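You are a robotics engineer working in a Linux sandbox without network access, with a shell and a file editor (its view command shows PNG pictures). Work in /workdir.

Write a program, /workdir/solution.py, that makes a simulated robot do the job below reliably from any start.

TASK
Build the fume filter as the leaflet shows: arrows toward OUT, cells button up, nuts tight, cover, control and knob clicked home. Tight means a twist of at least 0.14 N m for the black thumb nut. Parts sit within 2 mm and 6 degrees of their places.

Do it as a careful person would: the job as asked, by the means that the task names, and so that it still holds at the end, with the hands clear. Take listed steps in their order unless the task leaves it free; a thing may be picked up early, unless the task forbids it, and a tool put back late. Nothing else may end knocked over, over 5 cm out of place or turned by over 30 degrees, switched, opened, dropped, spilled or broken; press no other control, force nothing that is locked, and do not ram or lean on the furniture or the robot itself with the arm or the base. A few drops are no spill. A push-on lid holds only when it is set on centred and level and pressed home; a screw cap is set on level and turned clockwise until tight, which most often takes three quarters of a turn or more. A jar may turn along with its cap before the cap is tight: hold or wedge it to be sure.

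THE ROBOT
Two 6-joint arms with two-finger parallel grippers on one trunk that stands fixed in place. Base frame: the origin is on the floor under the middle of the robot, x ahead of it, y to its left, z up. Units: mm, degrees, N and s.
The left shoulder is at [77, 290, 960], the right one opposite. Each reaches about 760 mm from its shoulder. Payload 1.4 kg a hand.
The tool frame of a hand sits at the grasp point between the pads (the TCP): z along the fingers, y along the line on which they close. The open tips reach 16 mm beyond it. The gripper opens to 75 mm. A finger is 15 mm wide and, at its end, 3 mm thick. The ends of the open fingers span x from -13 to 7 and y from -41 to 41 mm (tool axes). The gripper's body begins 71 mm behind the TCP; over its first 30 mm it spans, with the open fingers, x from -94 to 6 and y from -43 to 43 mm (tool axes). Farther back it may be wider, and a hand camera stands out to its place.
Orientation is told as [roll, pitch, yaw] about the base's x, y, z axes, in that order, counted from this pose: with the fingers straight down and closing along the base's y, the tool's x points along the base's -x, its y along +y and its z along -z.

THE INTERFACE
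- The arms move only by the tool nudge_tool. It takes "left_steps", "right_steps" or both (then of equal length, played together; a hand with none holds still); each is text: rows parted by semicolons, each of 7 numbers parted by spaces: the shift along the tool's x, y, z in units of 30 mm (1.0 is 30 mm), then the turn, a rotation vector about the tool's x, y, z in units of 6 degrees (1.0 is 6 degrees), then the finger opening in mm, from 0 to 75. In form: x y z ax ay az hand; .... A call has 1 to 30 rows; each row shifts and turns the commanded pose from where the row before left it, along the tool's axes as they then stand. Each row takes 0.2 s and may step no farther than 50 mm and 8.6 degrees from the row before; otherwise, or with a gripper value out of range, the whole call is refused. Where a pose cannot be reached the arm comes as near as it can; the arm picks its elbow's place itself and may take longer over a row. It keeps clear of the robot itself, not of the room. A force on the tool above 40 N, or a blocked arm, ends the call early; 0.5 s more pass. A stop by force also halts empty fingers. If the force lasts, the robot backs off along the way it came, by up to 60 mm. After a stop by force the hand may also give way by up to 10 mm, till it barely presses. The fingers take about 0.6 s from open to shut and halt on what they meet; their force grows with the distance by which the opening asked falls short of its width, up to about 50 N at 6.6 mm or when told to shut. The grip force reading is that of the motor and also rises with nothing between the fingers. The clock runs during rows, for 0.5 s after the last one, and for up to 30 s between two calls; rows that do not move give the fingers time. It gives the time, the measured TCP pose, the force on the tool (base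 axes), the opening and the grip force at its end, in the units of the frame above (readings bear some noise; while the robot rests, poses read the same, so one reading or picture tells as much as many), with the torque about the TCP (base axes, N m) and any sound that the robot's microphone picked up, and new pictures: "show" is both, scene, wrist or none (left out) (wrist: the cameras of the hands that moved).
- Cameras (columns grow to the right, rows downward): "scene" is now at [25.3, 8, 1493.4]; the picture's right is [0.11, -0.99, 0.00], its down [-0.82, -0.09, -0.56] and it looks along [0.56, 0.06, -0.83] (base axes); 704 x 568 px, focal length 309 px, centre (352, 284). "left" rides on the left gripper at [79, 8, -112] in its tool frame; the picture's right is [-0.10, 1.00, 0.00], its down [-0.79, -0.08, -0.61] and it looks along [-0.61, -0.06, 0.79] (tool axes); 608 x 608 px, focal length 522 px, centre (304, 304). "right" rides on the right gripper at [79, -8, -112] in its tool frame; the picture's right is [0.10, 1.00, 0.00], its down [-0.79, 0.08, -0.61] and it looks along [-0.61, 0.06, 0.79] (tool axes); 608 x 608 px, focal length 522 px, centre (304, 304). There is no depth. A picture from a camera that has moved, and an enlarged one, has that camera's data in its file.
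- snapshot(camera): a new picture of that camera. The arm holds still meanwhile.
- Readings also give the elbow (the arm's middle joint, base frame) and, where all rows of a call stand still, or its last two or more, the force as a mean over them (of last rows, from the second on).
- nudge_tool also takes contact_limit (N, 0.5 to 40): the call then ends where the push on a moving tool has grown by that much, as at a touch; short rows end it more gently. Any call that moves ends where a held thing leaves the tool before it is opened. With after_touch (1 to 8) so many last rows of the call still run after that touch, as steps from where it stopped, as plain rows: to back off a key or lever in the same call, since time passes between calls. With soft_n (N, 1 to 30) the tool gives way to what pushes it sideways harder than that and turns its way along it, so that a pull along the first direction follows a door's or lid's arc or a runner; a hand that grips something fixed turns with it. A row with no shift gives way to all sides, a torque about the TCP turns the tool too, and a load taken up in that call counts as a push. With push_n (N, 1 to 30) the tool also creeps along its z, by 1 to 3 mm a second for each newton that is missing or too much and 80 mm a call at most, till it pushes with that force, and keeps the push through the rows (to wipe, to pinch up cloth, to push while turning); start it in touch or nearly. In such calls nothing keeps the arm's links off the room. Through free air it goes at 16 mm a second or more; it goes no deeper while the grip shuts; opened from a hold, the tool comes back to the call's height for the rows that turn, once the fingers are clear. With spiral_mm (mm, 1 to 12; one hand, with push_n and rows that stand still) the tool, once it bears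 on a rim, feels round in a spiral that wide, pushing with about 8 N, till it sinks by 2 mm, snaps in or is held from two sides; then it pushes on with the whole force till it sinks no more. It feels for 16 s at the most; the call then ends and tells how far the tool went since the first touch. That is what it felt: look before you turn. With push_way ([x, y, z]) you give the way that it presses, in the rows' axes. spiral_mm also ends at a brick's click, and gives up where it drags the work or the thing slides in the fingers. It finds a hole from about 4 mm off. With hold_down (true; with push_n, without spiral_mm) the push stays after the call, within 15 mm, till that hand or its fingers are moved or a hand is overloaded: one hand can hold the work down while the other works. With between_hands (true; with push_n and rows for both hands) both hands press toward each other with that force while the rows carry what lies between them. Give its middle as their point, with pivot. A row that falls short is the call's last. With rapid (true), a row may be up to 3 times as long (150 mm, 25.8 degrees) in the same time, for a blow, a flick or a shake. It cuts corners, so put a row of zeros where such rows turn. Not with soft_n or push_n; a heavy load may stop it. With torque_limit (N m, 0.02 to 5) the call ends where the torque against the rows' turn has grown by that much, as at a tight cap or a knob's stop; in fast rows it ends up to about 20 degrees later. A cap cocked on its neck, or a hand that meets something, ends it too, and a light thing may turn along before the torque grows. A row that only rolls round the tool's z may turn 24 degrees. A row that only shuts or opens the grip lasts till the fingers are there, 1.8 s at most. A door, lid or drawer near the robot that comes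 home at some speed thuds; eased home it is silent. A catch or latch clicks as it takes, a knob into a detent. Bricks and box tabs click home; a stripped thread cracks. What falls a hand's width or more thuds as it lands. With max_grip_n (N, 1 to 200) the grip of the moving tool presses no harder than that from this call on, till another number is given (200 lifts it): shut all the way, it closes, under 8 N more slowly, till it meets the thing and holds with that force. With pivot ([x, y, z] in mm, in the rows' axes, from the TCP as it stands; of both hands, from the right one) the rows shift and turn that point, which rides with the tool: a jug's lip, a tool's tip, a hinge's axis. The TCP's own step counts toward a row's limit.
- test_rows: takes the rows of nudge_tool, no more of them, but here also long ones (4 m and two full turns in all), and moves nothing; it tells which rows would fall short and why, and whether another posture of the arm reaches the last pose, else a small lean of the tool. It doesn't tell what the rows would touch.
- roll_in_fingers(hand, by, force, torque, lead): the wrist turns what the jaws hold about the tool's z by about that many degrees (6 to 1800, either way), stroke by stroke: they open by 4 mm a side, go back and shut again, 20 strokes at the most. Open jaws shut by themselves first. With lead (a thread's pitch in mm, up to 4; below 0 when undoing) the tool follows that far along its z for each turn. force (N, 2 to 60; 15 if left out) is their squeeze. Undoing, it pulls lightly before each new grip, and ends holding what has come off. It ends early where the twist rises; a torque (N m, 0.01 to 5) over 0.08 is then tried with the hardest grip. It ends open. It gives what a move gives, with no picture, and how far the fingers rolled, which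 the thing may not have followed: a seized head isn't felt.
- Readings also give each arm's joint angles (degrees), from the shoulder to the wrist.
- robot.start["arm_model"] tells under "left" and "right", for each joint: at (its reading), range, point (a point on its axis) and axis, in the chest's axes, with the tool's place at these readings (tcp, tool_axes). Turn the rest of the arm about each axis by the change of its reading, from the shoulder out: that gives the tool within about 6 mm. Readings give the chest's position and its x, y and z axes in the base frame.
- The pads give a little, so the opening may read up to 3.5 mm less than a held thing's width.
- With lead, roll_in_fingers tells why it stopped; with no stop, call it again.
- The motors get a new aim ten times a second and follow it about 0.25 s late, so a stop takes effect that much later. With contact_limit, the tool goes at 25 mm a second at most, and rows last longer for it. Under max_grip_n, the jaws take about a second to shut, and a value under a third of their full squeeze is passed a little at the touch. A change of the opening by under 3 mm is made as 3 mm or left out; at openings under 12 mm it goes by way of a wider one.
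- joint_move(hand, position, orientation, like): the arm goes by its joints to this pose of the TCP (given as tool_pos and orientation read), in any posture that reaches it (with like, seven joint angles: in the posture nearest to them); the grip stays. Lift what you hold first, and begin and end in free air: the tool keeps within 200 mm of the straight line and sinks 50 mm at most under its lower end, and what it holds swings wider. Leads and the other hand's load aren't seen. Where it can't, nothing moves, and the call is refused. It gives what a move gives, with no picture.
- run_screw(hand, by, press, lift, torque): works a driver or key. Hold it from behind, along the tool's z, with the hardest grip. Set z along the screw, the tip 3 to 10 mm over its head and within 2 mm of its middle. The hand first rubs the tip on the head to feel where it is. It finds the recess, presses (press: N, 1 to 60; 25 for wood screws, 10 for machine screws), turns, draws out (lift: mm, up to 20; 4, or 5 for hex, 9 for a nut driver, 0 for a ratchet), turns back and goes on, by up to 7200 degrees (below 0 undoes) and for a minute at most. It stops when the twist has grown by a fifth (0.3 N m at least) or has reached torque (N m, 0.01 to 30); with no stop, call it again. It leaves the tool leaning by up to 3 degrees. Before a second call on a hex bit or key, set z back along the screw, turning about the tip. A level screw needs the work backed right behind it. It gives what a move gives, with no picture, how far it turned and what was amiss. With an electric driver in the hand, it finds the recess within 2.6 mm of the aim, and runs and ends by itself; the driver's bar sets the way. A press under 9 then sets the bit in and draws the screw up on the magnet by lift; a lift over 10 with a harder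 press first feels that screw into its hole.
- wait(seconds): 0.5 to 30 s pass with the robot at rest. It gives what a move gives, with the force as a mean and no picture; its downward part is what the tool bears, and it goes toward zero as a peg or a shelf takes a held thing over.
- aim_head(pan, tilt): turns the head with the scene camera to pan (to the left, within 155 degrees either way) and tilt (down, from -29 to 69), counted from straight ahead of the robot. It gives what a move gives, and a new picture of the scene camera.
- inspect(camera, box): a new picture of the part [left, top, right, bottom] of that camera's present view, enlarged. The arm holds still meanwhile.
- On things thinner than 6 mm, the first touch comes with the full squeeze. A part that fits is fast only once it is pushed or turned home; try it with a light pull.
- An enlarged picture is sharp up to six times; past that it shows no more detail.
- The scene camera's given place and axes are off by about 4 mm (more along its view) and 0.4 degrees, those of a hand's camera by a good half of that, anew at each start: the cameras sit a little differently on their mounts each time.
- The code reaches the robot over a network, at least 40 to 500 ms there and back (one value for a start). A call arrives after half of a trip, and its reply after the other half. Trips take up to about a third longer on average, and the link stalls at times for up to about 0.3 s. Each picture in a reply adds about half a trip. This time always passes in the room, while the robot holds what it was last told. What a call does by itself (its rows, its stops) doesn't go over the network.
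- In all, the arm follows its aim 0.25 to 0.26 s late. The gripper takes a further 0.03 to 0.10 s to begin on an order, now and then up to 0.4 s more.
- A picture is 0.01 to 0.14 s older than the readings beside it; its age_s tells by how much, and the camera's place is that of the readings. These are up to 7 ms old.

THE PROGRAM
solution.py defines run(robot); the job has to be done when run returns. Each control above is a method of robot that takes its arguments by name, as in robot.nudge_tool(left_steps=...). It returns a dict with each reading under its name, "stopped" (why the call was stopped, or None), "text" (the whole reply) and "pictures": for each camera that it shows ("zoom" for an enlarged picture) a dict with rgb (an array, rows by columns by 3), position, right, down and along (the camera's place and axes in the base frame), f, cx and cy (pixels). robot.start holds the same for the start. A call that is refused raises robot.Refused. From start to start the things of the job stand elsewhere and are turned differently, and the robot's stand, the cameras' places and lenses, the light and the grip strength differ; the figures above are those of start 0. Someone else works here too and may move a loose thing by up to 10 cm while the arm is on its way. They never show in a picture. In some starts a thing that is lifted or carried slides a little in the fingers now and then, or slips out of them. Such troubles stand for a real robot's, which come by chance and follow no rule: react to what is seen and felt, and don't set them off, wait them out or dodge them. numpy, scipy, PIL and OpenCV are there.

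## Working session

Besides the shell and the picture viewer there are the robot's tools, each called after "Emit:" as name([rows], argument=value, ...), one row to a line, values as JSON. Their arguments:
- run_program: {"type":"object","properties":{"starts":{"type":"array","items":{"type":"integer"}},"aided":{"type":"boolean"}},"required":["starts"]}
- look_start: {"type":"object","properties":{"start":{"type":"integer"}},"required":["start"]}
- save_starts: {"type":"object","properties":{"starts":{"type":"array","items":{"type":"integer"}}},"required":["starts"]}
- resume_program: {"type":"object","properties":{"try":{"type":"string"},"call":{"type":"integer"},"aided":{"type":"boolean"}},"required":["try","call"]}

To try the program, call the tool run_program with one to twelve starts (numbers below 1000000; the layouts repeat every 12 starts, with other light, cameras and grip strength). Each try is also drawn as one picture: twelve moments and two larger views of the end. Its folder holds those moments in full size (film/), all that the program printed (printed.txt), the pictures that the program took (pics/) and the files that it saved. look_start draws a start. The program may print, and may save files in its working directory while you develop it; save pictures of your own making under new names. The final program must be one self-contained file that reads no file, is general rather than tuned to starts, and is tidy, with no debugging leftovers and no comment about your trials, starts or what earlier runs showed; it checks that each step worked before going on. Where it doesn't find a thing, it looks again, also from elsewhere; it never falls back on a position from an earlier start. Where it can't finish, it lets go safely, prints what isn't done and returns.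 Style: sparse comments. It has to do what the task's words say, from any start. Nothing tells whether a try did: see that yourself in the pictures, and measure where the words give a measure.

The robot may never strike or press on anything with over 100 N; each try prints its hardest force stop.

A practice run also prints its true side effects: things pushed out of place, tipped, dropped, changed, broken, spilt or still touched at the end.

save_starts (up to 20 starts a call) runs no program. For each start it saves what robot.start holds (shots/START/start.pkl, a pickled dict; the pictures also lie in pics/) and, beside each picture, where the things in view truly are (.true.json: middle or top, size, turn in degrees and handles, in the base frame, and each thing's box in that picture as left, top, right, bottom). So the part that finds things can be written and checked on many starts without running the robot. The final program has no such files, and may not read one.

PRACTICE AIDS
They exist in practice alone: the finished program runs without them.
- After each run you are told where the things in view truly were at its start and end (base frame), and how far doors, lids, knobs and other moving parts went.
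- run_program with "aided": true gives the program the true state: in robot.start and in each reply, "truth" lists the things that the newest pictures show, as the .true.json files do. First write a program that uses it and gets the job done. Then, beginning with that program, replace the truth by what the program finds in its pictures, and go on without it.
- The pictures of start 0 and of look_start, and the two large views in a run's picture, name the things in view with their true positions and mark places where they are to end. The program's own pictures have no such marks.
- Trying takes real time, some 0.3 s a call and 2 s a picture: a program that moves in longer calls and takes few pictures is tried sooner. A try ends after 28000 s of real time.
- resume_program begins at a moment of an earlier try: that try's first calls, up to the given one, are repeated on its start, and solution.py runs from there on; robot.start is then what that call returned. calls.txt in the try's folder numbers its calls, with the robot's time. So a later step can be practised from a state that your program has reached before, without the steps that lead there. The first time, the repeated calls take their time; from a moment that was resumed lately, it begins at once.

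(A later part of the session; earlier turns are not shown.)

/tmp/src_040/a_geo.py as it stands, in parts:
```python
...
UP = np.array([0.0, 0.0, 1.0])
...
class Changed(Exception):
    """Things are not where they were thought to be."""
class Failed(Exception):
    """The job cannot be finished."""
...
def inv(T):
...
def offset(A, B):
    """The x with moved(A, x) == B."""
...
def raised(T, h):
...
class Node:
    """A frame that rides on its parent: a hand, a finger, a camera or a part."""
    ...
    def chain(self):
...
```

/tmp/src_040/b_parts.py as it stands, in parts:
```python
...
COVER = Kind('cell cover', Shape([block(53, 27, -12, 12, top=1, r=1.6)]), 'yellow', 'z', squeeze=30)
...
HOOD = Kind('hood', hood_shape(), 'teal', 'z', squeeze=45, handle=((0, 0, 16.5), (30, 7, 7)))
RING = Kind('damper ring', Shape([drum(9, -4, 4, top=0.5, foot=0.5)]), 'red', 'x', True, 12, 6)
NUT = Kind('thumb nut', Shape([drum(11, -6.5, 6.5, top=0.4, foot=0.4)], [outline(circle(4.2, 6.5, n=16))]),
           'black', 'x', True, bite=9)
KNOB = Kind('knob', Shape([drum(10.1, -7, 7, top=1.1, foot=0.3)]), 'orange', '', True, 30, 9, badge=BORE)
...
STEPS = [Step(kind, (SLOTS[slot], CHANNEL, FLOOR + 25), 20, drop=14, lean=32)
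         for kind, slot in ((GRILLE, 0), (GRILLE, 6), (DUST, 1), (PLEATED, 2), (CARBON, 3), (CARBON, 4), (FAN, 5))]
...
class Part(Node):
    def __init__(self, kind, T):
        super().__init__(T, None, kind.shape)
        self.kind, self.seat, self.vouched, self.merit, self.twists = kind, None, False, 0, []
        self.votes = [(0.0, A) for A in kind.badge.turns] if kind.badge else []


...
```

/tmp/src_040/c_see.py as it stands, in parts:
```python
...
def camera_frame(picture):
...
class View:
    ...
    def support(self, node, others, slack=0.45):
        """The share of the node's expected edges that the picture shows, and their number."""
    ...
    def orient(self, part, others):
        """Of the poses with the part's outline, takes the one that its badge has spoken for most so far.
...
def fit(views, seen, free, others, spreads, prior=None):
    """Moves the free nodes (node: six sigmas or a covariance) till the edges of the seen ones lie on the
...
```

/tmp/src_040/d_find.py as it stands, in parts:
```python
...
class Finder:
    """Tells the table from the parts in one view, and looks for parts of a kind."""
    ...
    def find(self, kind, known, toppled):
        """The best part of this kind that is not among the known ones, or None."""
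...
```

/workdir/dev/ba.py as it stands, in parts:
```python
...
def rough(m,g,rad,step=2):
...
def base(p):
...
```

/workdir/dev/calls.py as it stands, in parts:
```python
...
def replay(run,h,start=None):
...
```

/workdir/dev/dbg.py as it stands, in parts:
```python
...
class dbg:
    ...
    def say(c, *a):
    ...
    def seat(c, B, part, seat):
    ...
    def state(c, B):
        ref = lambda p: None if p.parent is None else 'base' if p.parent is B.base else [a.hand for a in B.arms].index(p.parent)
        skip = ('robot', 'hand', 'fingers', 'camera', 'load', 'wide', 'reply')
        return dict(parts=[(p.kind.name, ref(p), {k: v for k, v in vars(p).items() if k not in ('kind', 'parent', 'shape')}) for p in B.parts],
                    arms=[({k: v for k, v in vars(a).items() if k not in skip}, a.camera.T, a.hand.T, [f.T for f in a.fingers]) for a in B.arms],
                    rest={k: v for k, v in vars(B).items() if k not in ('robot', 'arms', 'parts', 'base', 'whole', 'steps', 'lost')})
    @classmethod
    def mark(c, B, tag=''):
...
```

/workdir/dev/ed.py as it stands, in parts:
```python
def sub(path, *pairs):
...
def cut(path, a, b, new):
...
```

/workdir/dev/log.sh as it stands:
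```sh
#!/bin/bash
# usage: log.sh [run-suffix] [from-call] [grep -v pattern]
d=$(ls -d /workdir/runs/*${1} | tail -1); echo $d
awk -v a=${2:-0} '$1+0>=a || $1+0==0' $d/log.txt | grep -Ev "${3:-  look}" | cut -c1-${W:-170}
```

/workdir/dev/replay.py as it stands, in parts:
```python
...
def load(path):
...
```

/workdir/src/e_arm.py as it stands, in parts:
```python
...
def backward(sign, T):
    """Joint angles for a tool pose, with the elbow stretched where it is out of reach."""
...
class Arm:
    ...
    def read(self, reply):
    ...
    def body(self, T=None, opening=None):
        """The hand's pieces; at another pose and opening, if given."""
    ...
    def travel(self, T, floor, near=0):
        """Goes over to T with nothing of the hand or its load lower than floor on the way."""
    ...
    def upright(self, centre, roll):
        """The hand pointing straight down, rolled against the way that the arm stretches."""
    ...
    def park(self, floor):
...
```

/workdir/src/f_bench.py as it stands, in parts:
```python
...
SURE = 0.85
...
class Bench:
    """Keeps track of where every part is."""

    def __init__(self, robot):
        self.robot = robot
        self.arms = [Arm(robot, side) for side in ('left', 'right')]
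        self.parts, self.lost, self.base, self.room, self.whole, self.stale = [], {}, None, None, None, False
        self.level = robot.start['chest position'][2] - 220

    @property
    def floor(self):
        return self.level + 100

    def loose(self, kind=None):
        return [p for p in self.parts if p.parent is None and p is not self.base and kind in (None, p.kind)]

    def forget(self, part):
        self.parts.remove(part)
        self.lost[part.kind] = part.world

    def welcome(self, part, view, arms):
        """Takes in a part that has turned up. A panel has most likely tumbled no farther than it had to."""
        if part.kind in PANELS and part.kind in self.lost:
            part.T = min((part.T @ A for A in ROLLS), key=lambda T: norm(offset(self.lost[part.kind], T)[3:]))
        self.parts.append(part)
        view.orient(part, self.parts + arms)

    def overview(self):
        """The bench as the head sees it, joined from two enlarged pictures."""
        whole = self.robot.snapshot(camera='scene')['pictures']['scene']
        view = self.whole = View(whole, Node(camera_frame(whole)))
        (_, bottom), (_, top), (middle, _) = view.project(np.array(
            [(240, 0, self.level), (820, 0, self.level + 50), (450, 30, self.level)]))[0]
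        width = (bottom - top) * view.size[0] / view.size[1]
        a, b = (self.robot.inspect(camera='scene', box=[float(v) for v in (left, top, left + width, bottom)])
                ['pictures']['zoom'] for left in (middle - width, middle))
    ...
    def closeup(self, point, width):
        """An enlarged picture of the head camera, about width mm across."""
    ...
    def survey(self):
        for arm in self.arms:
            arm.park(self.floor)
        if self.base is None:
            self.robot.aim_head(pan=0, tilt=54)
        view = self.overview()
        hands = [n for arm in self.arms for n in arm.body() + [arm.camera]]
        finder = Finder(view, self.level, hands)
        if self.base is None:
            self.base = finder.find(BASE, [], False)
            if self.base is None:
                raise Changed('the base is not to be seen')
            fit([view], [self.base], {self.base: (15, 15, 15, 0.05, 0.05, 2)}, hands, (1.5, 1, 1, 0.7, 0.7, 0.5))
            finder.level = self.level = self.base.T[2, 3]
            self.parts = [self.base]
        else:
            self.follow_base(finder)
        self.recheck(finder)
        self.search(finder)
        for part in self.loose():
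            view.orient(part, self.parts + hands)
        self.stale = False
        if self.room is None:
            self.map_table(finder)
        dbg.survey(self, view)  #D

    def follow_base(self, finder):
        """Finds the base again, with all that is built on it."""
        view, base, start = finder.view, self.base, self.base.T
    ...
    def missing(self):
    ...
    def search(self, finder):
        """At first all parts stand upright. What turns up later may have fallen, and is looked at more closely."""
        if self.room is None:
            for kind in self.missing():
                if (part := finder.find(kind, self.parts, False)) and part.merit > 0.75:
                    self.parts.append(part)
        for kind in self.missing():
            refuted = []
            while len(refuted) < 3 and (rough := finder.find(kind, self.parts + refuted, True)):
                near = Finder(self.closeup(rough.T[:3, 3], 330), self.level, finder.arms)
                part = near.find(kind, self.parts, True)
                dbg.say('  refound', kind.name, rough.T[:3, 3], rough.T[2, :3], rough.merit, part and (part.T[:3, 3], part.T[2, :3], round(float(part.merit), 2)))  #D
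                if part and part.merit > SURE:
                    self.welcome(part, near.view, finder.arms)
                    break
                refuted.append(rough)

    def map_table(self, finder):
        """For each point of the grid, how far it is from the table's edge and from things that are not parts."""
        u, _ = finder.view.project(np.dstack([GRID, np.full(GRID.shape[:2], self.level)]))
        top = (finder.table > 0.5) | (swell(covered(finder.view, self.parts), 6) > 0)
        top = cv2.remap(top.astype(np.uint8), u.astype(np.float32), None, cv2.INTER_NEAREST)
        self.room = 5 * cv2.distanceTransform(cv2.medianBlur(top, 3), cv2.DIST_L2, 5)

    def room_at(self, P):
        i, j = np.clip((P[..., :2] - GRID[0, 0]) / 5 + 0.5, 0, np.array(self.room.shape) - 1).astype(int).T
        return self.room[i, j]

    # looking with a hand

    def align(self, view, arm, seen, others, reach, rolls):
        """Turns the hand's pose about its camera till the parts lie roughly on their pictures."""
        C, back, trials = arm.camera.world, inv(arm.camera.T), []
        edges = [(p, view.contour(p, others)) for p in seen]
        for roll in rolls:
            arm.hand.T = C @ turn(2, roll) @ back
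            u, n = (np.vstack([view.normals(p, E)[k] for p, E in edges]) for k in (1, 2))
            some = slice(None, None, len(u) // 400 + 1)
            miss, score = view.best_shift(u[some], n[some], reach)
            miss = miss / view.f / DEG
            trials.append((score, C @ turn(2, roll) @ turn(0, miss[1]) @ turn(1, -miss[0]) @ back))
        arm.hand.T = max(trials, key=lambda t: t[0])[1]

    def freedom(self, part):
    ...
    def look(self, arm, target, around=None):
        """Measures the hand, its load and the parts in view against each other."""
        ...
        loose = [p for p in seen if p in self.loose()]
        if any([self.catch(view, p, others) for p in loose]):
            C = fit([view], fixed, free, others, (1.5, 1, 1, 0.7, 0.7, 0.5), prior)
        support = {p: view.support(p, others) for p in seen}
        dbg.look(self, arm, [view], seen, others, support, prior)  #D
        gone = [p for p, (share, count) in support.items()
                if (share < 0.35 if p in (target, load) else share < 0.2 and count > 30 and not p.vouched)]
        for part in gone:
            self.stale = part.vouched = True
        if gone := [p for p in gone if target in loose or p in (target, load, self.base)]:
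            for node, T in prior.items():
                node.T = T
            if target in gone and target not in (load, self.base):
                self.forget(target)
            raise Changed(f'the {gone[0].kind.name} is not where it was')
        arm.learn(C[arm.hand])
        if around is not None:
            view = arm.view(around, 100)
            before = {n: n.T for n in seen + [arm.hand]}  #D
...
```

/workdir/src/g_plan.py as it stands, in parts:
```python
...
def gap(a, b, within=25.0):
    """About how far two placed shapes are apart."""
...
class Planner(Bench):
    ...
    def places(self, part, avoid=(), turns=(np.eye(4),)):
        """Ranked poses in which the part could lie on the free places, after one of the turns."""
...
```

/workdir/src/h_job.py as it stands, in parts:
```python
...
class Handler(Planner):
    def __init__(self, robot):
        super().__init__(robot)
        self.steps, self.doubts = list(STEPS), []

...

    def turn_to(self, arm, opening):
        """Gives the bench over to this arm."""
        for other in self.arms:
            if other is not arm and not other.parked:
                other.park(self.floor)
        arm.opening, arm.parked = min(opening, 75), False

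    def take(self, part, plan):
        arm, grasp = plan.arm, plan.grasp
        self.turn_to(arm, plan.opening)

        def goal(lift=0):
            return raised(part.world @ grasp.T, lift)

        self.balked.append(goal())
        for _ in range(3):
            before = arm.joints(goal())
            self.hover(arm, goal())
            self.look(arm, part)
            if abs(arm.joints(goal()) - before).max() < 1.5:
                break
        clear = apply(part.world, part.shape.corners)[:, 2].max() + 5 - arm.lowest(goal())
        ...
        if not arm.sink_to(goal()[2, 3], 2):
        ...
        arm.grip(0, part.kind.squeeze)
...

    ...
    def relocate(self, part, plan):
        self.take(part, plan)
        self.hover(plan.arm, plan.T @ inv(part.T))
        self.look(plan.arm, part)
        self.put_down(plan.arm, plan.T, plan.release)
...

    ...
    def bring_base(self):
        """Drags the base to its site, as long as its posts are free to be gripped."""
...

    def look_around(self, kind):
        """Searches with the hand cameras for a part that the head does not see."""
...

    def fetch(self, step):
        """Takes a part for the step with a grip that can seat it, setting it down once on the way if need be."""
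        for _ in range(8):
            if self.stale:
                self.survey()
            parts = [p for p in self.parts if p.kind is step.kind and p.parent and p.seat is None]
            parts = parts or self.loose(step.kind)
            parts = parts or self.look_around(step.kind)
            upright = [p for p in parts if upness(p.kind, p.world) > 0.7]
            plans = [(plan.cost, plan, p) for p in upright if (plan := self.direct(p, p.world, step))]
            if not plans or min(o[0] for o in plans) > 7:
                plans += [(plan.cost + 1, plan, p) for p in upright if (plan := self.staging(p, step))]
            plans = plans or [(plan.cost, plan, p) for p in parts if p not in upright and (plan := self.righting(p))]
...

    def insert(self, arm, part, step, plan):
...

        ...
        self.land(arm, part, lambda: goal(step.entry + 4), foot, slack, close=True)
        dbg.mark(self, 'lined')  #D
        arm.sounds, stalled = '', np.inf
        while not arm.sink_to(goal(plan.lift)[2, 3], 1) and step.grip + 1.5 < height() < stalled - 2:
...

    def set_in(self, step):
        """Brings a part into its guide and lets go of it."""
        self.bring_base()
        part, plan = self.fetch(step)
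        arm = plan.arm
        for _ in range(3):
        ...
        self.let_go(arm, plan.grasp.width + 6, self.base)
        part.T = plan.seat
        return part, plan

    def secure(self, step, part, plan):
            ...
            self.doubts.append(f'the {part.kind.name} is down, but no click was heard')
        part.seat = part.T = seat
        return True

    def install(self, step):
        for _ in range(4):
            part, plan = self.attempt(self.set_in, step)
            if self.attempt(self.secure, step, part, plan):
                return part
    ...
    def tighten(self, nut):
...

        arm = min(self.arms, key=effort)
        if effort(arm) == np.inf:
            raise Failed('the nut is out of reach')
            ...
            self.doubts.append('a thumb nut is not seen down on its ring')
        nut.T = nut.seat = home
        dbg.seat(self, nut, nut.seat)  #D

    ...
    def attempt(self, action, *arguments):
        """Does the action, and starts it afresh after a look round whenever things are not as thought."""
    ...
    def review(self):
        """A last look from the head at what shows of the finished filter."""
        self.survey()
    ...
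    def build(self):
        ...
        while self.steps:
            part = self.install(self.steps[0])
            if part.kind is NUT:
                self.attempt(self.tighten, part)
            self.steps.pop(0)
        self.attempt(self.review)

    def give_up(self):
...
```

```bash
cd /workdir; cat src/g_plan.py; sed -n 1,42p dev/dbg.py; sed -n 64,140p dev/dbg.py
```

```text
# ---------------------------------------------------------------- choosing grips and places

LEANS, STEEP = (0, 10, 20, 30, 36, 41, 45, 49, 53), -0.57
WALL = -460  # the wrists keep left of this, as the bench stands in a corner


class Grasp:
    """T is the hand's pose in the part's frame."""

    def __init__(self, T, width, cost):
        self.T, self.width, self.cost = T, width, cost


def upness(kind, T):
    """1 for a part that stands upright, 0 on its side, -1 on its head."""
    return max((T @ twin)[2, 2] for twin in kind.twins)


def rightings(part):
    """Quarter turns toward upright, each left short by as much as the part will tip by itself."""
    T, size, turns = levelled(part.world), part.kind.size, []
    k = abs(T[2, :3]).argmax()
    for axis, sign in itertools.product({0, 1, 2} - {k}, (1, -1)):
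        if upness(part.kind, T @ turn(axis, 90 * sign)) > upness(part.kind, T) + 0.5:
            short = min(25, 0.45 * bearing((size[3 - k - axis], size[k])))
            turns.append(turn(axis, sign * (90 - short)))
    return turns


def grasps(part):
    """The ways to take a part from above as it lies."""
    kind, axes = part.kind, np.eye(3)
    k = abs(part.world[2, :3]).argmax()
    up = axes[k] * np.sign(part.world[2, k])
    spins = kind is BASE or kind.is_round and k == 2
    middle, half = kind.handle
    ways = [turn(2, a)[:3, 0] for a in range(0, 360, 15)] if spins else [s * a for a in axes for s in (1, -1)]
    bite = kind.bite if k == 2 or kind in PANELS and k == 1 else min(2 * half[k] - 1.5, half[k] + 6, 16)
    for across in (w for w in ways if abs(w @ up) < 0.5):
        along = np.cross(up, across)
        width, length = (2 * half[0], 0) if spins else (2 * abs(across) @ half, abs(along) @ half)
        slides = (0, 0.5, -0.5, 1, -1) if length > 16 else (0,) if upness(kind, part.world) > 0.9 else (0, 1, -1)
        for lean, sign, slide in itertools.product(LEANS, (1, -1), slides) if width < 62 else ():
            if lean or sign > 0:
                R = frame(np.c_[along, across, -up]) @ turn(1, sign * lean)
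                low = (apply(R, [(-6, 0, TIP), (7, 0, TIP)]) @ up).min()
                side = slide * (length - 7 if length > 16 else 2.5) - apply(R, (0, 0, TIP - 5)) @ along
                R[:3, 3] = middle + along * side + up * (half[k] - bite - low)
                yield Grasp(R, width, lean / 12 + abs(slide) + 2 * (k == 2 and width > 40))


def gap(a, b, within=25.0):
    """About how far two placed shapes are apart."""
    T = inv(b.world) @ a.world
    if norm(apply(T, a.shape.mid) - b.shape.mid) > a.shape.radius + b.shape.radius + within:
        return within
    return min(b.shape.distance(apply(T, a.shape.edges[::2, :3]), within).min(),
               a.shape.distance(apply(inv(T), b.shape.edges[::2, :3]), within).min())


def strain(arm, T, lift=40):
    """The cost of a hand's pose that is come down on from lift above; None if it is out of reach."""
    if T[2, 2] > STEEP or apply(T, (-44, 0, -300))[1] < WALL or not within(arm.joints(T, 0), -6):
        return None
    q, above = arm.joints(T), arm.joints(raised(T, lift))
    if not (within(q) and within(above)):
        return None
    return (q[5] / 70) ** 2 + ((q[4] - 90) / 35) ** 2 + (max(0, 65 - above[2]) / 16) ** 2 + max(0, above[3] - 76) / 5


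def cost_of(plan):
    return plan.cost if plan else np.inf


class Planner(Bench):
    def __init__(self, robot):
        super().__init__(robot)
        self.balked = []  # poses of the hand from which a part could not be taken

    def over_clutter(self, arm, T, opening):
        """Whether the hand at T hangs low over things on the table that are not parts."""
        P = np.vstack([apply(n.T, n.shape.edges[::3, :3]) for n in arm.body(T, opening)])
        front = GRID[(self.room > 40).any(1).argmax(), 0, 0]
        return (self.room_at(P[(P[:, 2] < self.level + 60) & (P[:, 0] > front)]) < 10).any()

    def clearance(self, arm, T, opening, parts, within=12.0):
        """The least room round the hand at T. The palm and the camera are given 8 mm more than the fingers."""
        least = within
        for piece, spare in zip(arm.body(T, opening), (0, 0, 8, 8)):
            for part in parts:
                least = min(least, gap(piece, part, within + spare) - spare)
            if spare:
                least = min(least, apply(piece.T, piece.shape.corners)[:, 2].min() - self.level - spare)
        return least

    def take_cost(self, arm, part, T, grasp):
        """What it costs to take or leave the part at T with this grasp, and the opening to do it with."""
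        hand = T @ grasp.T
        cost = strain(arm, hand)
        if cost is None or apply(hand, FINGERS[0].corners)[:, 2].min() < self.level + 0.7:
            return None
        if self.clearance(arm, hand, grasp.width + 12, [Node(T, shape=part.shape)]) < 1:
            return None
        others = [p for p in self.parts if p is not part]
        options = [(min(self.clearance(arm, hand, opening, others), (opening - grasp.width) / 2 + 2), opening)
                   for opening in {min(grasp.width + spare, 75) for spare in (9, 18)}]
        room, opening = max(options)
        if room <= 2.5:
            return None
        cost += 12 * self.over_clutter(arm, hand, opening) + 4 * sum(norm(offset(A, hand)) < 20 for A in self.balked)
        return cost + 14 / room - 1.2, opening

    def seat_cost(self, arm, part, step, grasp):
        """The cheapest of the part's right poses on the base for this grasp: cost, seat, height of letting go."""
        if part.kind in PANELS and grasp.width > 40:
            return None
        others = [p for p in self.parts if p is not part]
        blind = 3 * (grasp.width > 40)  # held by its length, a part hides its seat from the camera
        spins = range(0, 360, 15) if part.kind.is_round else (0,)
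        options = []
        for seat in (step.seat @ turn(2, a) @ twin for a in spins for twin in part.kind.twins):
            hand = self.base.world @ seat @ grasp.T
            if hand[2, 2] < -np.cos(step.lean * DEG) and (cost := strain(arm, hand, step.entry + 30)) is not None:
                options.append((cost + blind, seat, hand))
        best = None
        for cost, seat, hand in sorted(options, key=lambda o: o[0]):
            if best and cost >= best[0]:
                break
            for lift in np.arange(0, step.drop + 0.1, 1.5):
                room = self.clearance(arm, raised(hand, lift), grasp.width + 6, others, 8)
                if room > (4 if 0 < lift < step.drop - 1.5 else 1.4):
                    total = cost + 6 / room - 0.75 * (lift == 0) - 3 * (lift > 0)
                    best = min(best or (np.inf,), (max(total, cost), seat, lift), key=lambda o: o[0])
                    break
        return best

    def takes(self, part, T):
        """Arms and grasps that reach the part at T, cheapest first by what is quickly told."""
        stand_in = Part(part.kind, T)
        options = [(g.cost + cost, arm, g) for g in grasps(stand_in) for arm in self.arms
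                   if (cost := strain(arm, T @ g.T)) is not None]
        return sorted(options, key=lambda o: o[0])

    def direct(self, part, T, step):
        """The best way to bring the part from T to its seat in one grip, or None."""
        best = None
        for rough, arm, grasp in self.takes(part, T):
            if best and rough >= best.cost - 0.5:
                break
            if (take := self.take_cost(arm, part, T, grasp)) and (put := self.seat_cost(arm, part, step, grasp)):
                cost = grasp.cost + take[0] + put[0]
                if best is None or cost < best.cost:
                    best = SimpleNamespace(cost=cost, arm=arm, grasp=grasp, opening=take[1], seat=put[1], lift=put[2])
        return best

    def spots(self, part, avoid=()):
        """Free places on the table near the robot, the best first."""
        P = GRID[::3, ::3].reshape(-1, 2)
        P = np.c_[P, np.full(len(P), self.level + 5)]
        radius = norm(part.kind.size[:2] if upness(part.kind, part.world) > 0.9 else part.kind.size) / 2
        room = self.room_at(P) - 25
        for other in [p for p in self.parts if p is not part] + list(avoid):
            room = np.minimum(room, other.shape.distance(apply(inv(other.world), P), 150.0))
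        room -= radius
        far = np.hypot(P[:, 0] - 60, abs(P[:, 1]) - 300)
        cost = norm(P - part.world[:3, 3], axis=1) / 150 + abs(far - 380) / 60 - np.minimum(room, 45) / 12
        chosen = []
        for k in np.argsort(cost):
            if room[k] > 12 and -370 < P[k, 1] < 480 and all(norm(P[k] - c) > 60 for c in chosen):
                chosen.append(P[k])
        return chosen[:10]

    def places(self, part, avoid=(), turns=(np.eye(4),)):
        """Ranked poses in which the part could lie on the free places, after one of the turns."""
        return [(0.3 * k, resting(part.kind, turn(2, yaw) @ levelled(part.world) @ A, x, y, self.level))
                for k, (x, y, _) in enumerate(self.spots(part, avoid)) for yaw in range(0, 360, 30) for A in turns]

    def detour(self, part, places, onward=lambda T: 2):
        """The best way to set the part down on one of the places. onward: what it costs to go on from there."""
        later, best, tried = {}, None, 0
        for rough, arm, grasp in self.takes(part, part.world):
            if best and (rough >= best.cost - 2 or tried > 5):
                break
            if all((T @ grasp.T)[2, 2] > STEEP for _, T in places[:4]):
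                continue
            if not (take := self.take_cost(arm, part, part.world, grasp)):
                continue
            tried += 1
            options = [(grasp.cost + take[0] + rank + cost, k) for k, (rank, T) in enumerate(places)
                       if (cost := strain(arm, T @ grasp.T)) is not None]
            for cost, k in sorted(options)[:25]:
                if best and cost >= best.cost - 2:
                    break
                T = places[k][1]
                if put := self.take_cost(arm, part, T, grasp):
                    later[k] = later[k] if k in later else onward(T)
                    if (cost := grasp.cost + take[0] + places[k][0] + put[0] + later[k]) < cost_of(best):
                        best = SimpleNamespace(cost=cost, arm=arm, grasp=grasp, opening=take[1], T=T, release=put[1])
        return best

    def staging(self, part, step):
        """The best way to set the part down where it can be seated from."""
        return self.detour(part, self.places(part), lambda T: cost_of(self.direct(part, T, step)))

    def righting(self, part):
        """The best way to turn a fallen part a quarter toward upright, or else to lay it where that can be done."""
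        turns, now = rightings(part), levelled(part.world)
        useful = [g for g in grasps(part) if any((now @ A @ g.T)[2, 2] < STEEP for A in turns)]

        def onward(T):
            options = [(g.cost + cost, arm, g) for g in useful for arm in self.arms
                       if (T @ g.T)[2, 0] < 0 and (cost := strain(arm, T @ g.T)) is not None]
            return next((cost for cost, arm, g in sorted(options, key=lambda o: o[0])[:12]
                         if self.take_cost(arm, part, T, g)), np.inf)

        plan = self.detour(part, self.places(part, turns=turns))
        return plan if cost_of(plan) < 18 else min(plan, self.detour(part, self.places(part), onward), key=cost_of)

    def obstacles(self, part):
        """The fewest loose parts that keep a hand from this one, and the room which that hand needs."""
        fixed = [p for p in self.parts if p not in self.loose() and p is not part]
        options = []
        for rough, arm, grasp in self.takes(part, part.world)[:40]:
            hand = part.world @ grasp.T
            if self.clearance(arm, hand, grasp.width + 12, fixed) > 3:
                found = [p for p in self.loose() if p is not part
                         and self.clearance(arm, hand, grasp.width + 12, [p]) < 5]
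                if found:
                    options.append((rough + 4 * len(found), found, arm.body(hand, grasp.width + 12)))
        return min(options, key=lambda o: o[0])[1:] if options else ([], [])
import pickle, time, traceback, os
np.set_printoptions(precision=1, suppress=True, linewidth=200)
NAMES={'filter base':BASE,'filter grille':GRILLE,'dust filter':DUST,'pleated filter':PLEATED,'carbon cartridge':CARBON,'filter fan':FAN,'filter hood':HOOD,'damper ring':RING,'battery cell':CELL,'black thumb nut':NUT,'cell cover':COVER,'speed control':CONTROL,'speed knob':KNOB}
class Rec:
    def __init__(s, robot):
        s.robot = robot; s.start = robot.start; s.Refused = robot.Refused; s.n = 0; s.last = robot.start; s.truth = robot.start.get('truth'); s.calls = []; s.shots = []
    def __getattr__(s, name):
        f = getattr(s.robot, name)
        def call(**kw):
            r = f(**kw); s.n += 1
            if 'time_s' in r: s.last = r
            if r.get('truth'): s.truth = r['truth']
            if r.get('pictures'): s.shots.append({c: {**p, 'rgb': cv2.imencode('.jpg', p['rgb'], [1, 97, cv2.IMWRITE_JPEG_SAMPLING_FACTOR, cv2.IMWRITE_JPEG_SAMPLING_FACTOR_444])[1]} for c, p in r['pictures'].items()})
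            s.calls.append((name, kw, {k: v for k, v in r.items() if k not in ('pictures',)}))
            extra = [l for l in r['text'].split('\n') if not l.startswith(('left_', 'right_', 'time_s', 'chest', 'head pan', 'stops so far', 'left joints', 'right joints'))]
            if extra and name not in ('snapshot', 'inspect', 'aim_head'): dbg.say('   >', name, ' | '.join(extra)[:400])
            return r
        return call
class dbg:
    f = None; robot = None; k = 0; t0 = time.time(); base = 0
    @classmethod
    def say(c, *a):
        if c.f is None: c.f = open('log.txt', 'w')
        print('%4d %5.0f' % (c.robot.n + c.base, c.robot.last['time_s']) if c.robot else '', *[('%.2f' % v if isinstance(v, float) else v) for v in a], file=c.f, flush=True)
    @staticmethod
    def overlay(v, nodes, others):
        im = (255 * (v.rgb / 255.) ** .7).astype(np.uint8)
        for nd in nodes:
            E = v.contour(nd, others)
            if not len(E): continue
            _, u, n, _ = v.normals(nd, E)
            for a, b in zip(u, n):
                t = np.array([b[1], -b[0]]) * 1.2
                cv2.line(im, tuple(((a - t) * 16).astype(int).tolist()), tuple(((a + t) * 16).astype(int).tolist()), (255, 255, 0), 1, cv2.LINE_AA, 4)
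        return im
    @classmethod
    def save(c, name, im):
        cv2.imwrite('%s_%04d.jpg' % (name, c.robot.n + c.base), im[:, :, ::-1], [1, 88])
    @classmethod
    def survey(c, B, v):
        c.save('s', c.overlay(v, B.parts, B.parts)); c.say('survey level', B.level, 'missing', [k.name for k in B.missing()], 'real %.0f' % (time.time() - c.t0))
    @classmethod
    @classmethod
    def mark(c, B, tag=''):
        pickle.dump(c.state(B), open('m_%04d.pkl' % (c.robot.n + c.base), 'wb')); c.say('MARK', tag)
    @classmethod
    def restore(c, B, path):
        S = pickle.load(open(path, 'rb')); S = S.get('S', S); kinds = {k.name: k for k in KIT}; B.parts = []; c.base = int(path[-8:-4])
        for name, ref, v in S['parts']:
            p = Part(kinds[name], None); vars(p).update(v); B.parts.append(p)
            if p.kind is BASE: B.base = p
        for p, (_, ref, _) in zip(B.parts, S['parts']):
            p.parent = None if ref is None else B.base if ref == 'base' else B.arms[ref].hand
            if ref in (0, 1): B.arms[ref].load = p
        for a, (v, C, H, F) in zip(B.arms, S['arms']):
            vars(a).update(v); a.camera.T = C; a.hand.T = H
            for f, T in zip(a.fingers, F): f.T = T
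        vars(B).update(S['rest'])
def recorded(f, tag):
    def g(B, *a, **kw):
        S = dbg.state(B); n = dbg.robot.n + dbg.base; dbg.robot.shots = []
        args = [('arm', B.arms.index(x)) if x in B.arms else ('part', B.parts.index(x)) if x in B.parts else ('v', x) for x in [tuple(v) if isinstance(v, np.ndarray) and v.ndim == 1 else v.tolist() if isinstance(v, np.ndarray) else v for v in a]]
        try: return f(B, *a, **kw)
        finally: pickle.dump(dict(S=S, args=args, kw=kw, shots=dbg.robot.shots, truth=dbg.robot.truth), open('%s_%04d.pkl' % (tag, n + 1 if tag == 'k' else dbg.robot.n + dbg.base), 'wb'))
    return g
def run(robot):
    Bench.look = recorded(Bench.look, 'k'); Bench.survey = recorded(Bench.survey, 'v')
    dbg.robot = robot = Rec(robot)
    if robot.start['time_s'] > 1:
        robot.start = {**pickle.load(open('/workdir/shots/0/start.pkl', 'rb')), **{k: v for k, v in robot.start.items() if k != 'pictures'}}
    try: go(robot)
    except Exception: dbg.say(traceback.format_exc()); print(traceback.format_exc()[-300:])
    finally: pickle.dump(robot.calls, open('calls.pkl', 'wb'))
```

```bash
cd /workdir; cp -r src /tmp/src_041; python - <<'E'
exec(open('/workdir/dev/ed.py').read())
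sub('src/b_parts.py',
"""        self.kind, self.seat, self.vouched, self.merit, self.twists = kind, None, False, 0, []
""","""        self.kind, self.step, self.seat, self.vouched, self.merit = kind, None, None, False, 0
        self.tight, self.twists = kind is not NUT, []
""")
sub('src/f_bench.py',
"""        self.parts, self.lost, self.base, self.room, self.whole, self.stale = [], {}, None, None, None, False
""","""        self.parts, self.lost, self.missed, self.stale = [], {}, [], False
        self.base, self.room, self.whole = None, None, None
""",
"""    def loose(self, kind=None):
""","""    @property
    def steps(self):
        \"\"\"What is left to do.\"\"\"
        return [step for step in STEPS if not any(p.step is step and p.tight for p in self.parts)]

    def buried(self, step):
        \"\"\"Whether a later part lies over the step's seat.\"\"\"
        way = Node(raised(self.base.world @ step.seat, 8), shape=step.kind.shape)
        return any(p.step in STEPS[STEPS.index(step) + 1:] and gap(way, p) < 0 for p in self.parts)

    def turn_to(self, arm, opening):
        \"\"\"Gives the bench over to this arm.\"\"\"
        for other in self.arms:
            if other is not arm and not other.parked:
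                other.park(self.floor)
        arm.opening, arm.parked = min(opening, 75), False

    def loose(self, kind=None):
""",
"""        self.stale = False
        if self.room is None:
            self.map_table(finder)
""","""        if self.room is None:
            self.map_table(finder)
        if self.missed:
            self.audit(finder)
        self.stale = False
""",
"""        for kind in self.missing():
            refuted = []
            while len(refuted) < 3 and (rough := finder.find(kind, self.parts + refuted, True)):
                near = Finder(self.closeup(rough.T[:3, 3], 330), self.level, finder.arms)
                part = near.find(kind, self.parts, True)
                dbg.say('  refound', kind.name, rough.T[:3, 3], rough.T[2, :3], rough.merit, part and (part.T[:3, 3], part.T[2, :3], round(float(part.merit), 2)))  #D
                if part and part.merit > SURE:
                    self.welcome(part, near.view, finder.arms)
                    break
                refuted.append(rough)
""","""        for kind in self.missing():
            self.spot(kind, finder)

    def spot(self, kind, finder):
        \"\"\"Searches the head's view for a part that is not known yet.\"\"\"
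        refuted = []
        while len(refuted) < 3 and (rough := finder.find(kind, self.parts + refuted, True)):
            near = Finder(self.closeup(rough.T[:3, 3], 330), self.level, finder.arms)
            part = near.find(kind, self.parts, True)
            dbg.say('  refound', kind.name, rough.T[:3, 3], rough.T[2, :3], rough.merit, part and (part.T[:3, 3], part.T[2, :3], round(float(part.merit), 2)))  #D
            if part and part.merit > SURE:
                return self.welcome(part, near.view, finder.arms)
            refuted.append(rough)
        return None

    def look_around(self, kind):
        \"\"\"Searches with the hand cameras for a part that the head does not see.\"\"\"
        dbg.say('look around', kind.name)  #D
        for x, y, roll in itertools.product((420, 540), (100, -200, 330), (0, -60, 60)):
            arm = self.arms[y < 0]
            self.turn_to(arm, 75)
            arm.travel(arm.upright(np.array([x, y, self.level + 150]), roll), self.floor)
            finder = Finder(self.look(arm, None), self.level, arm.body())
            if (part := finder.find(kind, self.parts, True)) and part.merit > SURE:
                return self.welcome(part, finder.view, arm.body())
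        return None

    def unseen(self, parts):
        \"\"\"Those of the built-in parts that the head does not see in their places.\"\"\"
        view, start = self.closeup(self.base.T[:3, 3] + 40 * UP, 260), self.base.T
        built = [p for p in self.parts if self.base in p.chain()]
        fit([view], built, {self.base: (4, 4, 2, 0.5, 0.5, 2)}, self.parts, (3, 2, 1.5, 1, 0.7, 0.7))
        dbg.say('audit', [(p.kind.name[:5], *np.round(view.support(p, self.parts, 1.0), 2).tolist()) for p in parts])  #D
        parts = [p for p in parts if view.support(p, self.parts, 1.0)[0] < 0.3]
        self.base.T = start
        return parts

    def audit(self, finder):
        \"\"\"Forgets the built-in parts that are missed in their places and turn up elsewhere.\"\"\"
        for part in self.unseen([p for p in self.parts if p in self.missed]):
            if self.spot(part.kind, finder) or not self.buried(part.step) and self.look_around(part.kind):
                dbg.say('STRAYED', part.kind.name)  #D
                self.forget(part)
        self.missed = []
""",
"""        view.orient(part, self.parts + arms)

""","""        view.orient(part, self.parts + arms)
        return part

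""",
"""            self.stale = part.vouched = True
""","""            self.stale = part.vouched = True
        self.missed += [p for p in gone if p.step]
""")
cut('src/h_job.py','    def turn_to(self','    def take(self') if False else None
s=open('src/h_job.py').read()
a=s.index('    def turn_to(self'); b=s.index('    def take(self'); s=s[:a]+s[b:]
a=s.index('    def look_around(self'); b=s.index('    def fetch(self'); s=s[:a]+s[b:]
open('src/h_job.py','w').write(s)
sub('src/h_job.py',
"self.steps, self.doubts = list(STEPS), []","self.doubts = []",
'''    def fetch(self, step):
        """Takes a part for the step with a grip that can seat it, setting it down once on the way if need be."""
''','''    def fetch(self):
        """Takes the next part with a grip that can seat it, setting it down once on the way if need be."""
''',
"""            parts = [p for p in self.parts if p.kind is step.kind and p.parent and p.seat is None]
            parts = parts or self.loose(step.kind)
            parts = parts or self.look_around(step.kind)
""","""            step = self.steps[0]
            if self.buried(step):
                raise Failed(f'the {step.kind.name} has come out from under the later parts')
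            if not any(p.kind is step.kind and p.seat is None for p in self.parts) and not self.look_around(step.kind):
                raise Changed(f'no {step.kind.name} is to be seen')
            parts = [p for p in self.parts if p.kind is step.kind and p.parent and p.seat is None]
            parts = parts or self.loose(step.kind)
""",
"""                self.take(part, plan)
                return part, plan
""","""                self.take(part, plan)
                return step, part, plan
""",
"""        dbg.mark(self, 'lined')  #D
""","""        if self.missed and part.kind in (COVER, RING, NUT):
            raise Changed('an earlier part is not seen in its place')
        dbg.mark(self, 'lined')  #D
""",
'''    def set_in(self, step):
        """Brings a part into its guide and lets go of it."""
        self.bring_base()
        part, plan = self.fetch(step)
''','''    def set_in(self):
        """Brings the next part into its guide and lets go of it."""
        self.bring_base()
        step, part, plan = self.fetch()
''',
"""        part.T = plan.seat
        return part, plan
""","""        part.T = plan.seat
        return step, part, plan
""",
"""        part.seat = part.T = seat
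        return True
""","""        part.step, part.seat, part.T = step, seat, seat
        return True
""",
"""    def install(self, step):
        for _ in range(4):
            part, plan = self.attempt(self.set_in, step)
""","""    def install(self):
        for _ in range(4):
            step, part, plan = self.attempt(self.set_in)
""",
"""        arm = min(self.arms, key=effort)
""","""        if nut not in self.parts:
            return
        arm = min(self.arms, key=effort)
""",
"""        nut.T = nut.seat = home
""","""        nut.T, nut.seat, nut.tight = home, home, True
""",
"""        self.survey()
        view = self.closeup(self.base.T[:3, 3] + 40 * UP, 260)
        shown = [p for p in self.parts if p.kind in (HOOD, COVER, KNOB, NUT)]
        fit([view], shown + [self.base], {self.base: (4, 4, 2, 0.5, 0.5, 2)}, self.parts, (3, 2, 1.5, 1, 0.7, 0.7))
        dbg.say('review', [(p.kind.name, round(view.support(p, self.parts, 1.0)[0], 2)) for p in shown])  #D
        self.doubts += [f'the {p.kind.name} is not seen in its place at the end' for p in shown
                        if view.support(p, self.parts, 1.0)[0] < 0.3]
""","""        self.missed = [p for p in self.parts if p.step]
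        self.survey()
        shown = [p for p in self.parts if p.step and p.kind in (HOOD, COVER, KNOB, NUT)]
        self.doubts += [f'the {p.kind.name} is not seen in its place at the end' for p in self.unseen(shown)]
""",
'"""A last look from the head at what shows of the finished filter."""','"""A last look from the head: for parts left on the table, and at what shows of the filter."""',
"""            part = self.install(self.steps[0])
            if part.kind is NUT:
                self.attempt(self.tighten, part)
            self.steps.pop(0)
        self.attempt(self.review)
""","""            part = self.install()
            if part.kind is NUT:
                self.attempt(self.tighten, part)
            if not self.steps:
                self.attempt(self.review)
""")
sub('dev/dbg.py',
"{k: v for k, v in vars(p).items() if k not in ('kind', 'parent', 'shape')}","{k: (v and STEPS.index(v)) if k == 'step' else v for k, v in vars(p).items() if k not in ('kind', 'parent', 'shape')}",
"'steps', 'lost')","'missed', 'lost')",
"vars(p).update(v); B.parts.append(p)","vars(p).update(v); p.step = None if p.step is None else STEPS[p.step]; B.parts.append(p)")
E
cat dev/x3.py; cat dev/replay.py; cat dev/build.py; grep -n "steps\|install\|set_in" dev/x4.py
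```

```text
def go(robot):
    """Slip harness: opens the fingers in the course of some lifts."""
    rng = np.random.default_rng(int(abs(robot.start['left_tool_pos'][0] * 10)) + SEED)
    real_take, real_rise, count = Handler.take, Arm.rise, {}
    def take(B, part, plan):
        real_take(B, part, plan)
        n = count.get(part.kind, 0)
        plan.arm.doomed = part.kind is not BASE and n < (2 if part.kind in (GRILLE, CARBON, CELL, RING, NUT) else 1) and rng.random() < 0.6
        count[part.kind] = n + plan.arm.doomed
    def rise(arm, h):
        if getattr(arm, 'doomed', False) and arm.load:
            arm.doomed = False
            up = min(rng.uniform(45, 80), h)
            real_rise(arm, up); dbg.say('DROP', arm.load.kind.name, up, arm.load.world[:3, 3])
            load, arm.load = arm.load, None
            arm.opening = min(arm.gap + 6, 75); real_rise(arm, 15)
            arm.load, arm.slipped = load, True
            raise Changed('dropped on purpose')
        real_rise(arm, h)
    Handler.take, Arm.rise, Handler.tighten = take, rise, lambda B, nut: None
    real_survey = Handler.survey
    def survey(B):
        real_survey(B)
        odd = [(t['name'], t['centre'], t['tilt']) for t in dbg.robot.truth or [] if t.get('tilt', 0) > 3 and t['name'] in NAMES]
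        if odd: dbg.say('TILTED', odd)
    Handler.survey = survey
    real_run(robot)
SEED = 0
# exec this; B,args=load('runs/x/k_0108.pkl'); B.look(*args)
import sys,pickle,json,time,glob; sys.path.insert(0,'/workdir/dev')
for f in sorted(glob.glob('/workdir/src/*.py')): exec(open(f).read())
exec(open('/workdir/dev/dbg.py').read())
START=pickle.load(open('/workdir/shots/0/start.pkl','rb'))
class Fake:
    start=START; n=0; last={'time_s':0}; truth=None
    def nxt(s,**k): return {'pictures':{c:{**p,'rgb':cv2.imdecode(p['rgb'],1)} for c,p in s.shots.pop(0).items()}}
    snapshot=inspect=aim_head=nxt
dbg.f=sys.stdout; OUT=[]; dbg.save=classmethod(lambda c,n,im: OUT.append(im))
def load(path):
    D=pickle.load(open(path,'rb')); R=Fake(); R.shots=list(D['shots']); R.truth=D['truth']; dbg.robot=R; B=Handler(R); dbg.restore(B,path)
    for a in B.arms: a.park=lambda *x: None
    return B,[B.arms[v] if t=='arm' else B.parts[v] if t=='part' else v if v is None else np.array(v) for t,v in D['args']]
def show(ims,h=600): cv2.imwrite('/tmp/m.jpg',np.hstack([cv2.resize(i,(i.shape[1]*h//i.shape[0],h)) for i in ims])[:,:,::-1])
import sys,glob
src=''.join(open(f).read().rstrip('\n')+'\n\n\n' for f in sorted(glob.glob('/workdir/src/*.py')))
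if len(sys.argv)>1: src=src.replace('def run(robot)','def real_run(robot)')+open('/workdir/dev/dbg.py').read()+open(sys.argv[1]).read()
else: src=''.join(l for l in src.splitlines(True) if not l.rstrip().endswith('#D')).rstrip('\n')+'\n'
open('/workdir/solution.py','w').write(src)
2:    """Leans panels on neighbours, then builds the first steps."""
25:    for step in STEPS[:9]: B.install(step)
```

```bash
cd /workdir; for x in "041_start98 476 503" "041_start102 588 616"; do set -- $x; W=170 dev/log.sh $1 $2 'zzz' | awk -v b=$3 '$1+0<=b' | cut -c1-150 | grep -v "look . \[[^]]*\] [a-z]*:[0-9.]*$" | head -34; done
```

```text
/workdir/runs/041_start98
 478   841   settle [ 0.6 -0.  -0.8] 0.67 [-0.1  0.1  0.1 -0.2 -0.1  0.1] [50. 52. 63. 42. 92.  3.]
 479   841   look l [0.1 0.2 0.2 0.  0.  0.1] base:0.69 hood:0.61[-2.6 -2.1  0.  -0.2 -0.1 -0.8] cell:0.97[-1.4 -1.8  0.  -0.   0.  -0.3] plea:0.86 du
 480   841  landed [ 2.6  0.8 -1.1  0.  -0.   0.3] 3.67
 483   849   settle [ 2.3 -0.8 -2.1] 2.19 [-0.1  0.5 -0.4 -0.2 -0.  -0. ] [50. 53. 62. 42. 92.  3.]
 486   857   settle [-0.5 -0.8 -1.2] 1.25 [ 0.1  0.1  0.1 -0.2 -0.  -0. ] [51. 52. 63. 42. 92.  3.]
 489   864   settle [ 0.6  1.  -1.3] 1.67 [-0.1  0.1  0.1 -0.1  0.   0.1] [50. 52. 63. 42. 92.  3.]
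 492   872   settle [-0.2  1.4 -0.9] 1.57 [-0.1 -0.   0.3 -0.  -0.  -0. ] [50. 52. 63. 42. 92.  3.]
 495   880   settle [-1.8  0.8 -2.9] 1.55 [ 0.   0.1  0.5 -0.3 -0.2 -0.1] [50. 52. 63. 42. 92.  3.]
 496   880   look l [-0.1 -0.1  0.  -0.   0.  -0. ] base:0.73[ 1.3  1.6  0.  -0.   0.   0.2] hood:0.55 cell:0.98[ 2.1  0.9  0.  -0.  -0.   0.3] plea:0
 497   880  landed [-3.6 -0.6 -2.6  0.3  0.7 -0.6] 4.89
 499   885 CHANGED the hand does not come to its place
/workdir/runs/041_start102
 589  1054   settle [-0.7 -1.  -0.7] 1.37 [-0.2 -0.3  0.6 -0.5 -0.2  0. ] [ 45.  33. 108.  36.  88. -89.]
 592  1062   settle [ 0.5 -0.9 -0.4] 1.19 [-0.1  0.1  0.  -0.1  0.1  0.1] [ 45.  33. 108.  36.  88. -89.]
 595  1070   settle [-0.9  0.3 -0.2] 1.00 [-0.  -0.1  0.3 -0.2 -0.2 -0.2] [ 45.  33. 108.  36.  88. -89.]
 596  1070   look r [ 0.   0.  -0.1  0.  -0.   0. ] base:0.77 cell:0.89 plea:0.71 carb:0.90 carb:0.89 spee:0.82 fan:0.73 gril:0.74
 597  1070  landed [-1.8 -0.4  0.1  0.   0.1  0.2] 2.13
 600  1079   settle [-1.  -1.4 -1.5] 1.87 [-0.   0.   0.4 -0.3  0.  -0.1] [ 45.  33. 108.  36.  88. -89.]
 603  1087   settle [-0.6  0.1 -0.3] 0.71 [ 0.1 -0.   0.1 -0.1  0.   0.1] [ 45.  33. 108.  37.  88. -89.]
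 604  1087   look r [-0. -0.  0. -0. -0. -0.] base:0.76 cell:0.87 plea:0.69 carb:0.89 carb:0.88 spee:0.80 fan:0.67 gril:0.77
 605  1087  landed [-2.1 -0.7  0.2 -0.3  0.  -0. ] 2.57
 608  1096   settle [-0.7 -0.6 -0. ] 1.00 [ 0.1 -0.2  0.4 -0.3  0.1  0.1] [ 45.  33. 108.  36.  88. -89.]
 609  1096   look r [ 0.  -0.   0.1  0.   0.   0. ] base:0.78 cell:0.88 plea:0.70 carb:0.89 carb:0.88 spee:0.83 fan:0.67 gril:0.75
 610  1096  landed [-2.  -1.   0.4  0.   0.   0. ] 2.44
 612  1101 CHANGED the hand does not come to its place
 615  1113   settle [-0.6 -0.6 -0.2] 0.14 [-0.  -0.   0.1  0.   0.2  0. ] [  2.  40.  98.  39.  89. -12.]
```

```bash
cd /workdir; for x in "041_start98 440 500" "041_start102 560 612"; do set -- $x; W=260 dev/log.sh $1 $2 'zzz' | awk -v b=$3 '$1+0<=b' | grep -v settle | sed 's/  */ /g; s/base:[^ ]*\( [^]a-z]*\]\)\?/&|/; s/|.*//' | cut -c1-110 | head -34; done; ls runs/041_start102/l_06[01]* runs/041_start98/l_04[89]*
```

```text
/workdir/runs/041_start98
 441 763 look l [ 0.2 -0.2 1.1 -0.1 0.1 0. ] fan:0.93
 441 763 landed [ 1.8 -1. 2.2 -0.3 -0.4 0.1] 1.11
 442 765 take fan [ 1.2 -1.2 1.8 -0.2 -0.3 0.1]
 444 768 gap 19.40 20.00 16.20
 448 777 look l [-0.3 0.9 -0.7 -0.2 0.1 0.1] base:0.68
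 455 792 look l [-0.4 -0.4 0.7 0. -0. -0.1] base:0.74
 456 792 look l [ 0.2 -0. -0. -0. 0. -0. ] fan:0.83
 456 792 landed [-2.1 -0.8 -0.8 0.4 -0.1 0.1] 2.43
 466 815 look l [0. 0.1 0. 0. 0. 0. ] base:0.74
 467 815 look l [-0.1 -0.2 0. -0. 0. -0. ] fan:0.86
 467 815 landed [ 0.4 0.6 -3.5 0.5 0.3 0.8] 1.62
 474 832 look l [-0. -0. -0.1 0. 0. -0. ] base:0.74
 475 832 look l [ 0. -0.1 0. -0. 0. 0. ] fan:0.83
 475 832 landed [-1.7 0.7 -3.8 0.1 0.5 0.2] 1.85
 479 841 look l [0.1 0.2 0.2 0. 0. 0.1] base:0.69
 480 841 look l [ 0. -0.2 -0. -0. 0. -0. ] fan:0.79
 480 841 landed [ 2.6 0.8 -1.1 0. -0. 0.3] 3.67
 496 880 look l [-0.1 -0.1 0. -0. 0. -0. ] base:0.73[ 1.3 1.6 0. -0. 0. 0.2]
 497 880 look l [ 0.1 -0. 0.1 0. 0. 0. ] fan:0.87
 497 880 landed [-3.6 -0.6 -2.6 0.3 0.7 -0.6] 4.89
 499 885 CHANGED the hand does not come to its place
/workdir/runs/041_start102
 560 992 look r [ 0.4 0.1 -0.4 0.4 0.2 0.1] knob:0.92 damp:0.82 damp:0.99 spee:0.84 thum:0.95 thum:0.90
 562 996 look r [ 0.3 0.2 1.4 -0. 0.1 0. ] knob:0.93 spee:0.86 thum:0.95
 562 996 landed [ 1.8 2.1 0.8 -0.1 0. 0.5] 1.27
 566 1004 look r [0. 0.1 0.3 0. 0.1 0. ] knob:0.94 spee:0.87 thum:0.95
 566 1004 landed [-1.3 1.4 1.6 0.1 0.3 0.1] 0.87
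 568 1008 take speed control [-0.5 1.5 0.3 0.1 0.1 0.1]
 570 1011 gap 29.20 30.00 26.60
 575 1023 look r [ 0.3 -1.1 -1.1 -0.2 0.2 -0. ] base:0.57
 577 1028 look r [-0. 0.9 -0.1 -0. -0.1 0. ] base:0.79
 578 1028 look r [-0. -0. -0.1 -0. 0. 0. ] spee:0.81
 578 1028 landed [-2.5 1. -1.2 -0.8 0.1 0.3] 2.91
 585 1045 look r [-0. 0. -0. -0. -0. 0.] base:0.75
 586 1045 look r [-0. 0. -0.1 -0. 0. 0. ] spee:0.86
 586 1045 landed [-2.2 -0.1 -0.3 -0.5 0.1 0.7] 2.61
 596 1070 look r [ 0. 0. -0.1 0. -0. 0. ] base:0.77
 597 1070 look r [-0. 0. -0.1 -0. 0. 0. ] spee:0.90
 597 1070 landed [-1.8 -0.4 0.1 0. 0.1 0.2] 2.13
 604 1087 look r [-0. -0. 0. -0. -0. -0.] base:0.76
 605 1087 look r [ 0. -0. -0. 0. 0. 0.] spee:0.88
 605 1087 landed [-2.1 -0.7 0.2 -0.3 0. -0. ] 2.57
 609 1096 look r [ 0. -0. 0.1 0. 0. 0. ] base:0.78
 610 1096 look r [-0. 0. -0. -0. 0. 0.] spee:0.87
 610 1096 landed [-2. -1. 0.4 0. 0. 0. ] 2.44
 612 1101 CHANGED the hand does not come to its place
runs/041_start102/l_0604.jpg
runs/041_start102/l_0605.jpg
runs/041_start102/l_0609.jpg
runs/041_start102/l_0610.jpg
runs/041_start98/l_0480.jpg
runs/041_start98/l_0496.jpg
runs/041_start98/l_0497.jpg
```

```bash
cd /workdir; cat > /tmp/t.py <<'E'
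exec(open('/workdir/dev/replay.py').read())
import pickle
for run,ks in (('041_start102',(577,585,596,604,609)),('041_start98',(455,466,474,479,496))):
  c=pickle.load(open(f'runs/{run}/calls.pkl','rb'))
  for k in ks:
    D=pickle.load(open(f'runs/{run}/k_{k:04d}.pkl','rb'))
    ai=D['args'][0][1]; A=D['S']['arms'][ai][0]
    side=['left','right'][ai]
    r0=A['reading']
    out=[]
    for sh in D['shots']:
        p=list(sh.values())[0]
        T=camera_frame(p)@inv(A['mount'])
        out.append((backward(A['sign'],T)-A['q']).round(2).tolist()); out.append(offset(r0,T)[:3].round(1).tolist())
    print(k,out[:2],out[3])
E
python /tmp/t.py
```

```text
577 [[0.08, -0.2, 0.2, 0.16, -0.08, 0.11], [-1.5, -0.6, 0.4]] [-1.6, -0.6, 0.3]
585 [[0.05, -0.18, 0.18, 0.12, -0.05, 0.08], [-1.2, -0.6, 0.4]] [-1.2, -0.7, 0.4]
596 [[0.06, -0.14, 0.08, 0.25, 0.01, 0.08], [-1.1, -0.6, 0.6]] [-1.1, -0.7, 0.4]
604 [[0.04, -0.2, 0.17, 0.19, -0.06, 0.06], [-1.3, -0.7, 0.5]] [-1.4, -0.7, 0.4]
609 [[0.08, -0.16, 0.15, 0.12, -0.06, 0.05], [-1.2, -0.3, 0.4]] [-1.2, -0.4, 0.3]
455 [[-0.02, 0.02, -0.09, 0.12, -0.12, -0.05], [-0.2, 0.0, 0.1]] [-0.6, -0.2, -0.8]
466 [[0.03, 0.14, -0.04, 0.1, 0.05, -0.01], [-0.4, 0.3, -1.1]] [-0.2, 0.4, -1.2]
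474 [[0.01, -0.04, -0.02, 0.08, -0.04, 0.0], [-0.3, -0.0, 0.4]] [-0.7, 0.4, -2.0]
479 [[0.01, 0.12, -0.23, 0.2, 0.03, -0.03], [0.0, -0.0, -0.1]] [0.2, -0.1, -0.1]
496 [[0.05, -0.01, 0.0, 0.05, 0.05, -0.01], [-0.4, -0.1, 0.0]] [-0.4, -0.1, -0.1]
```

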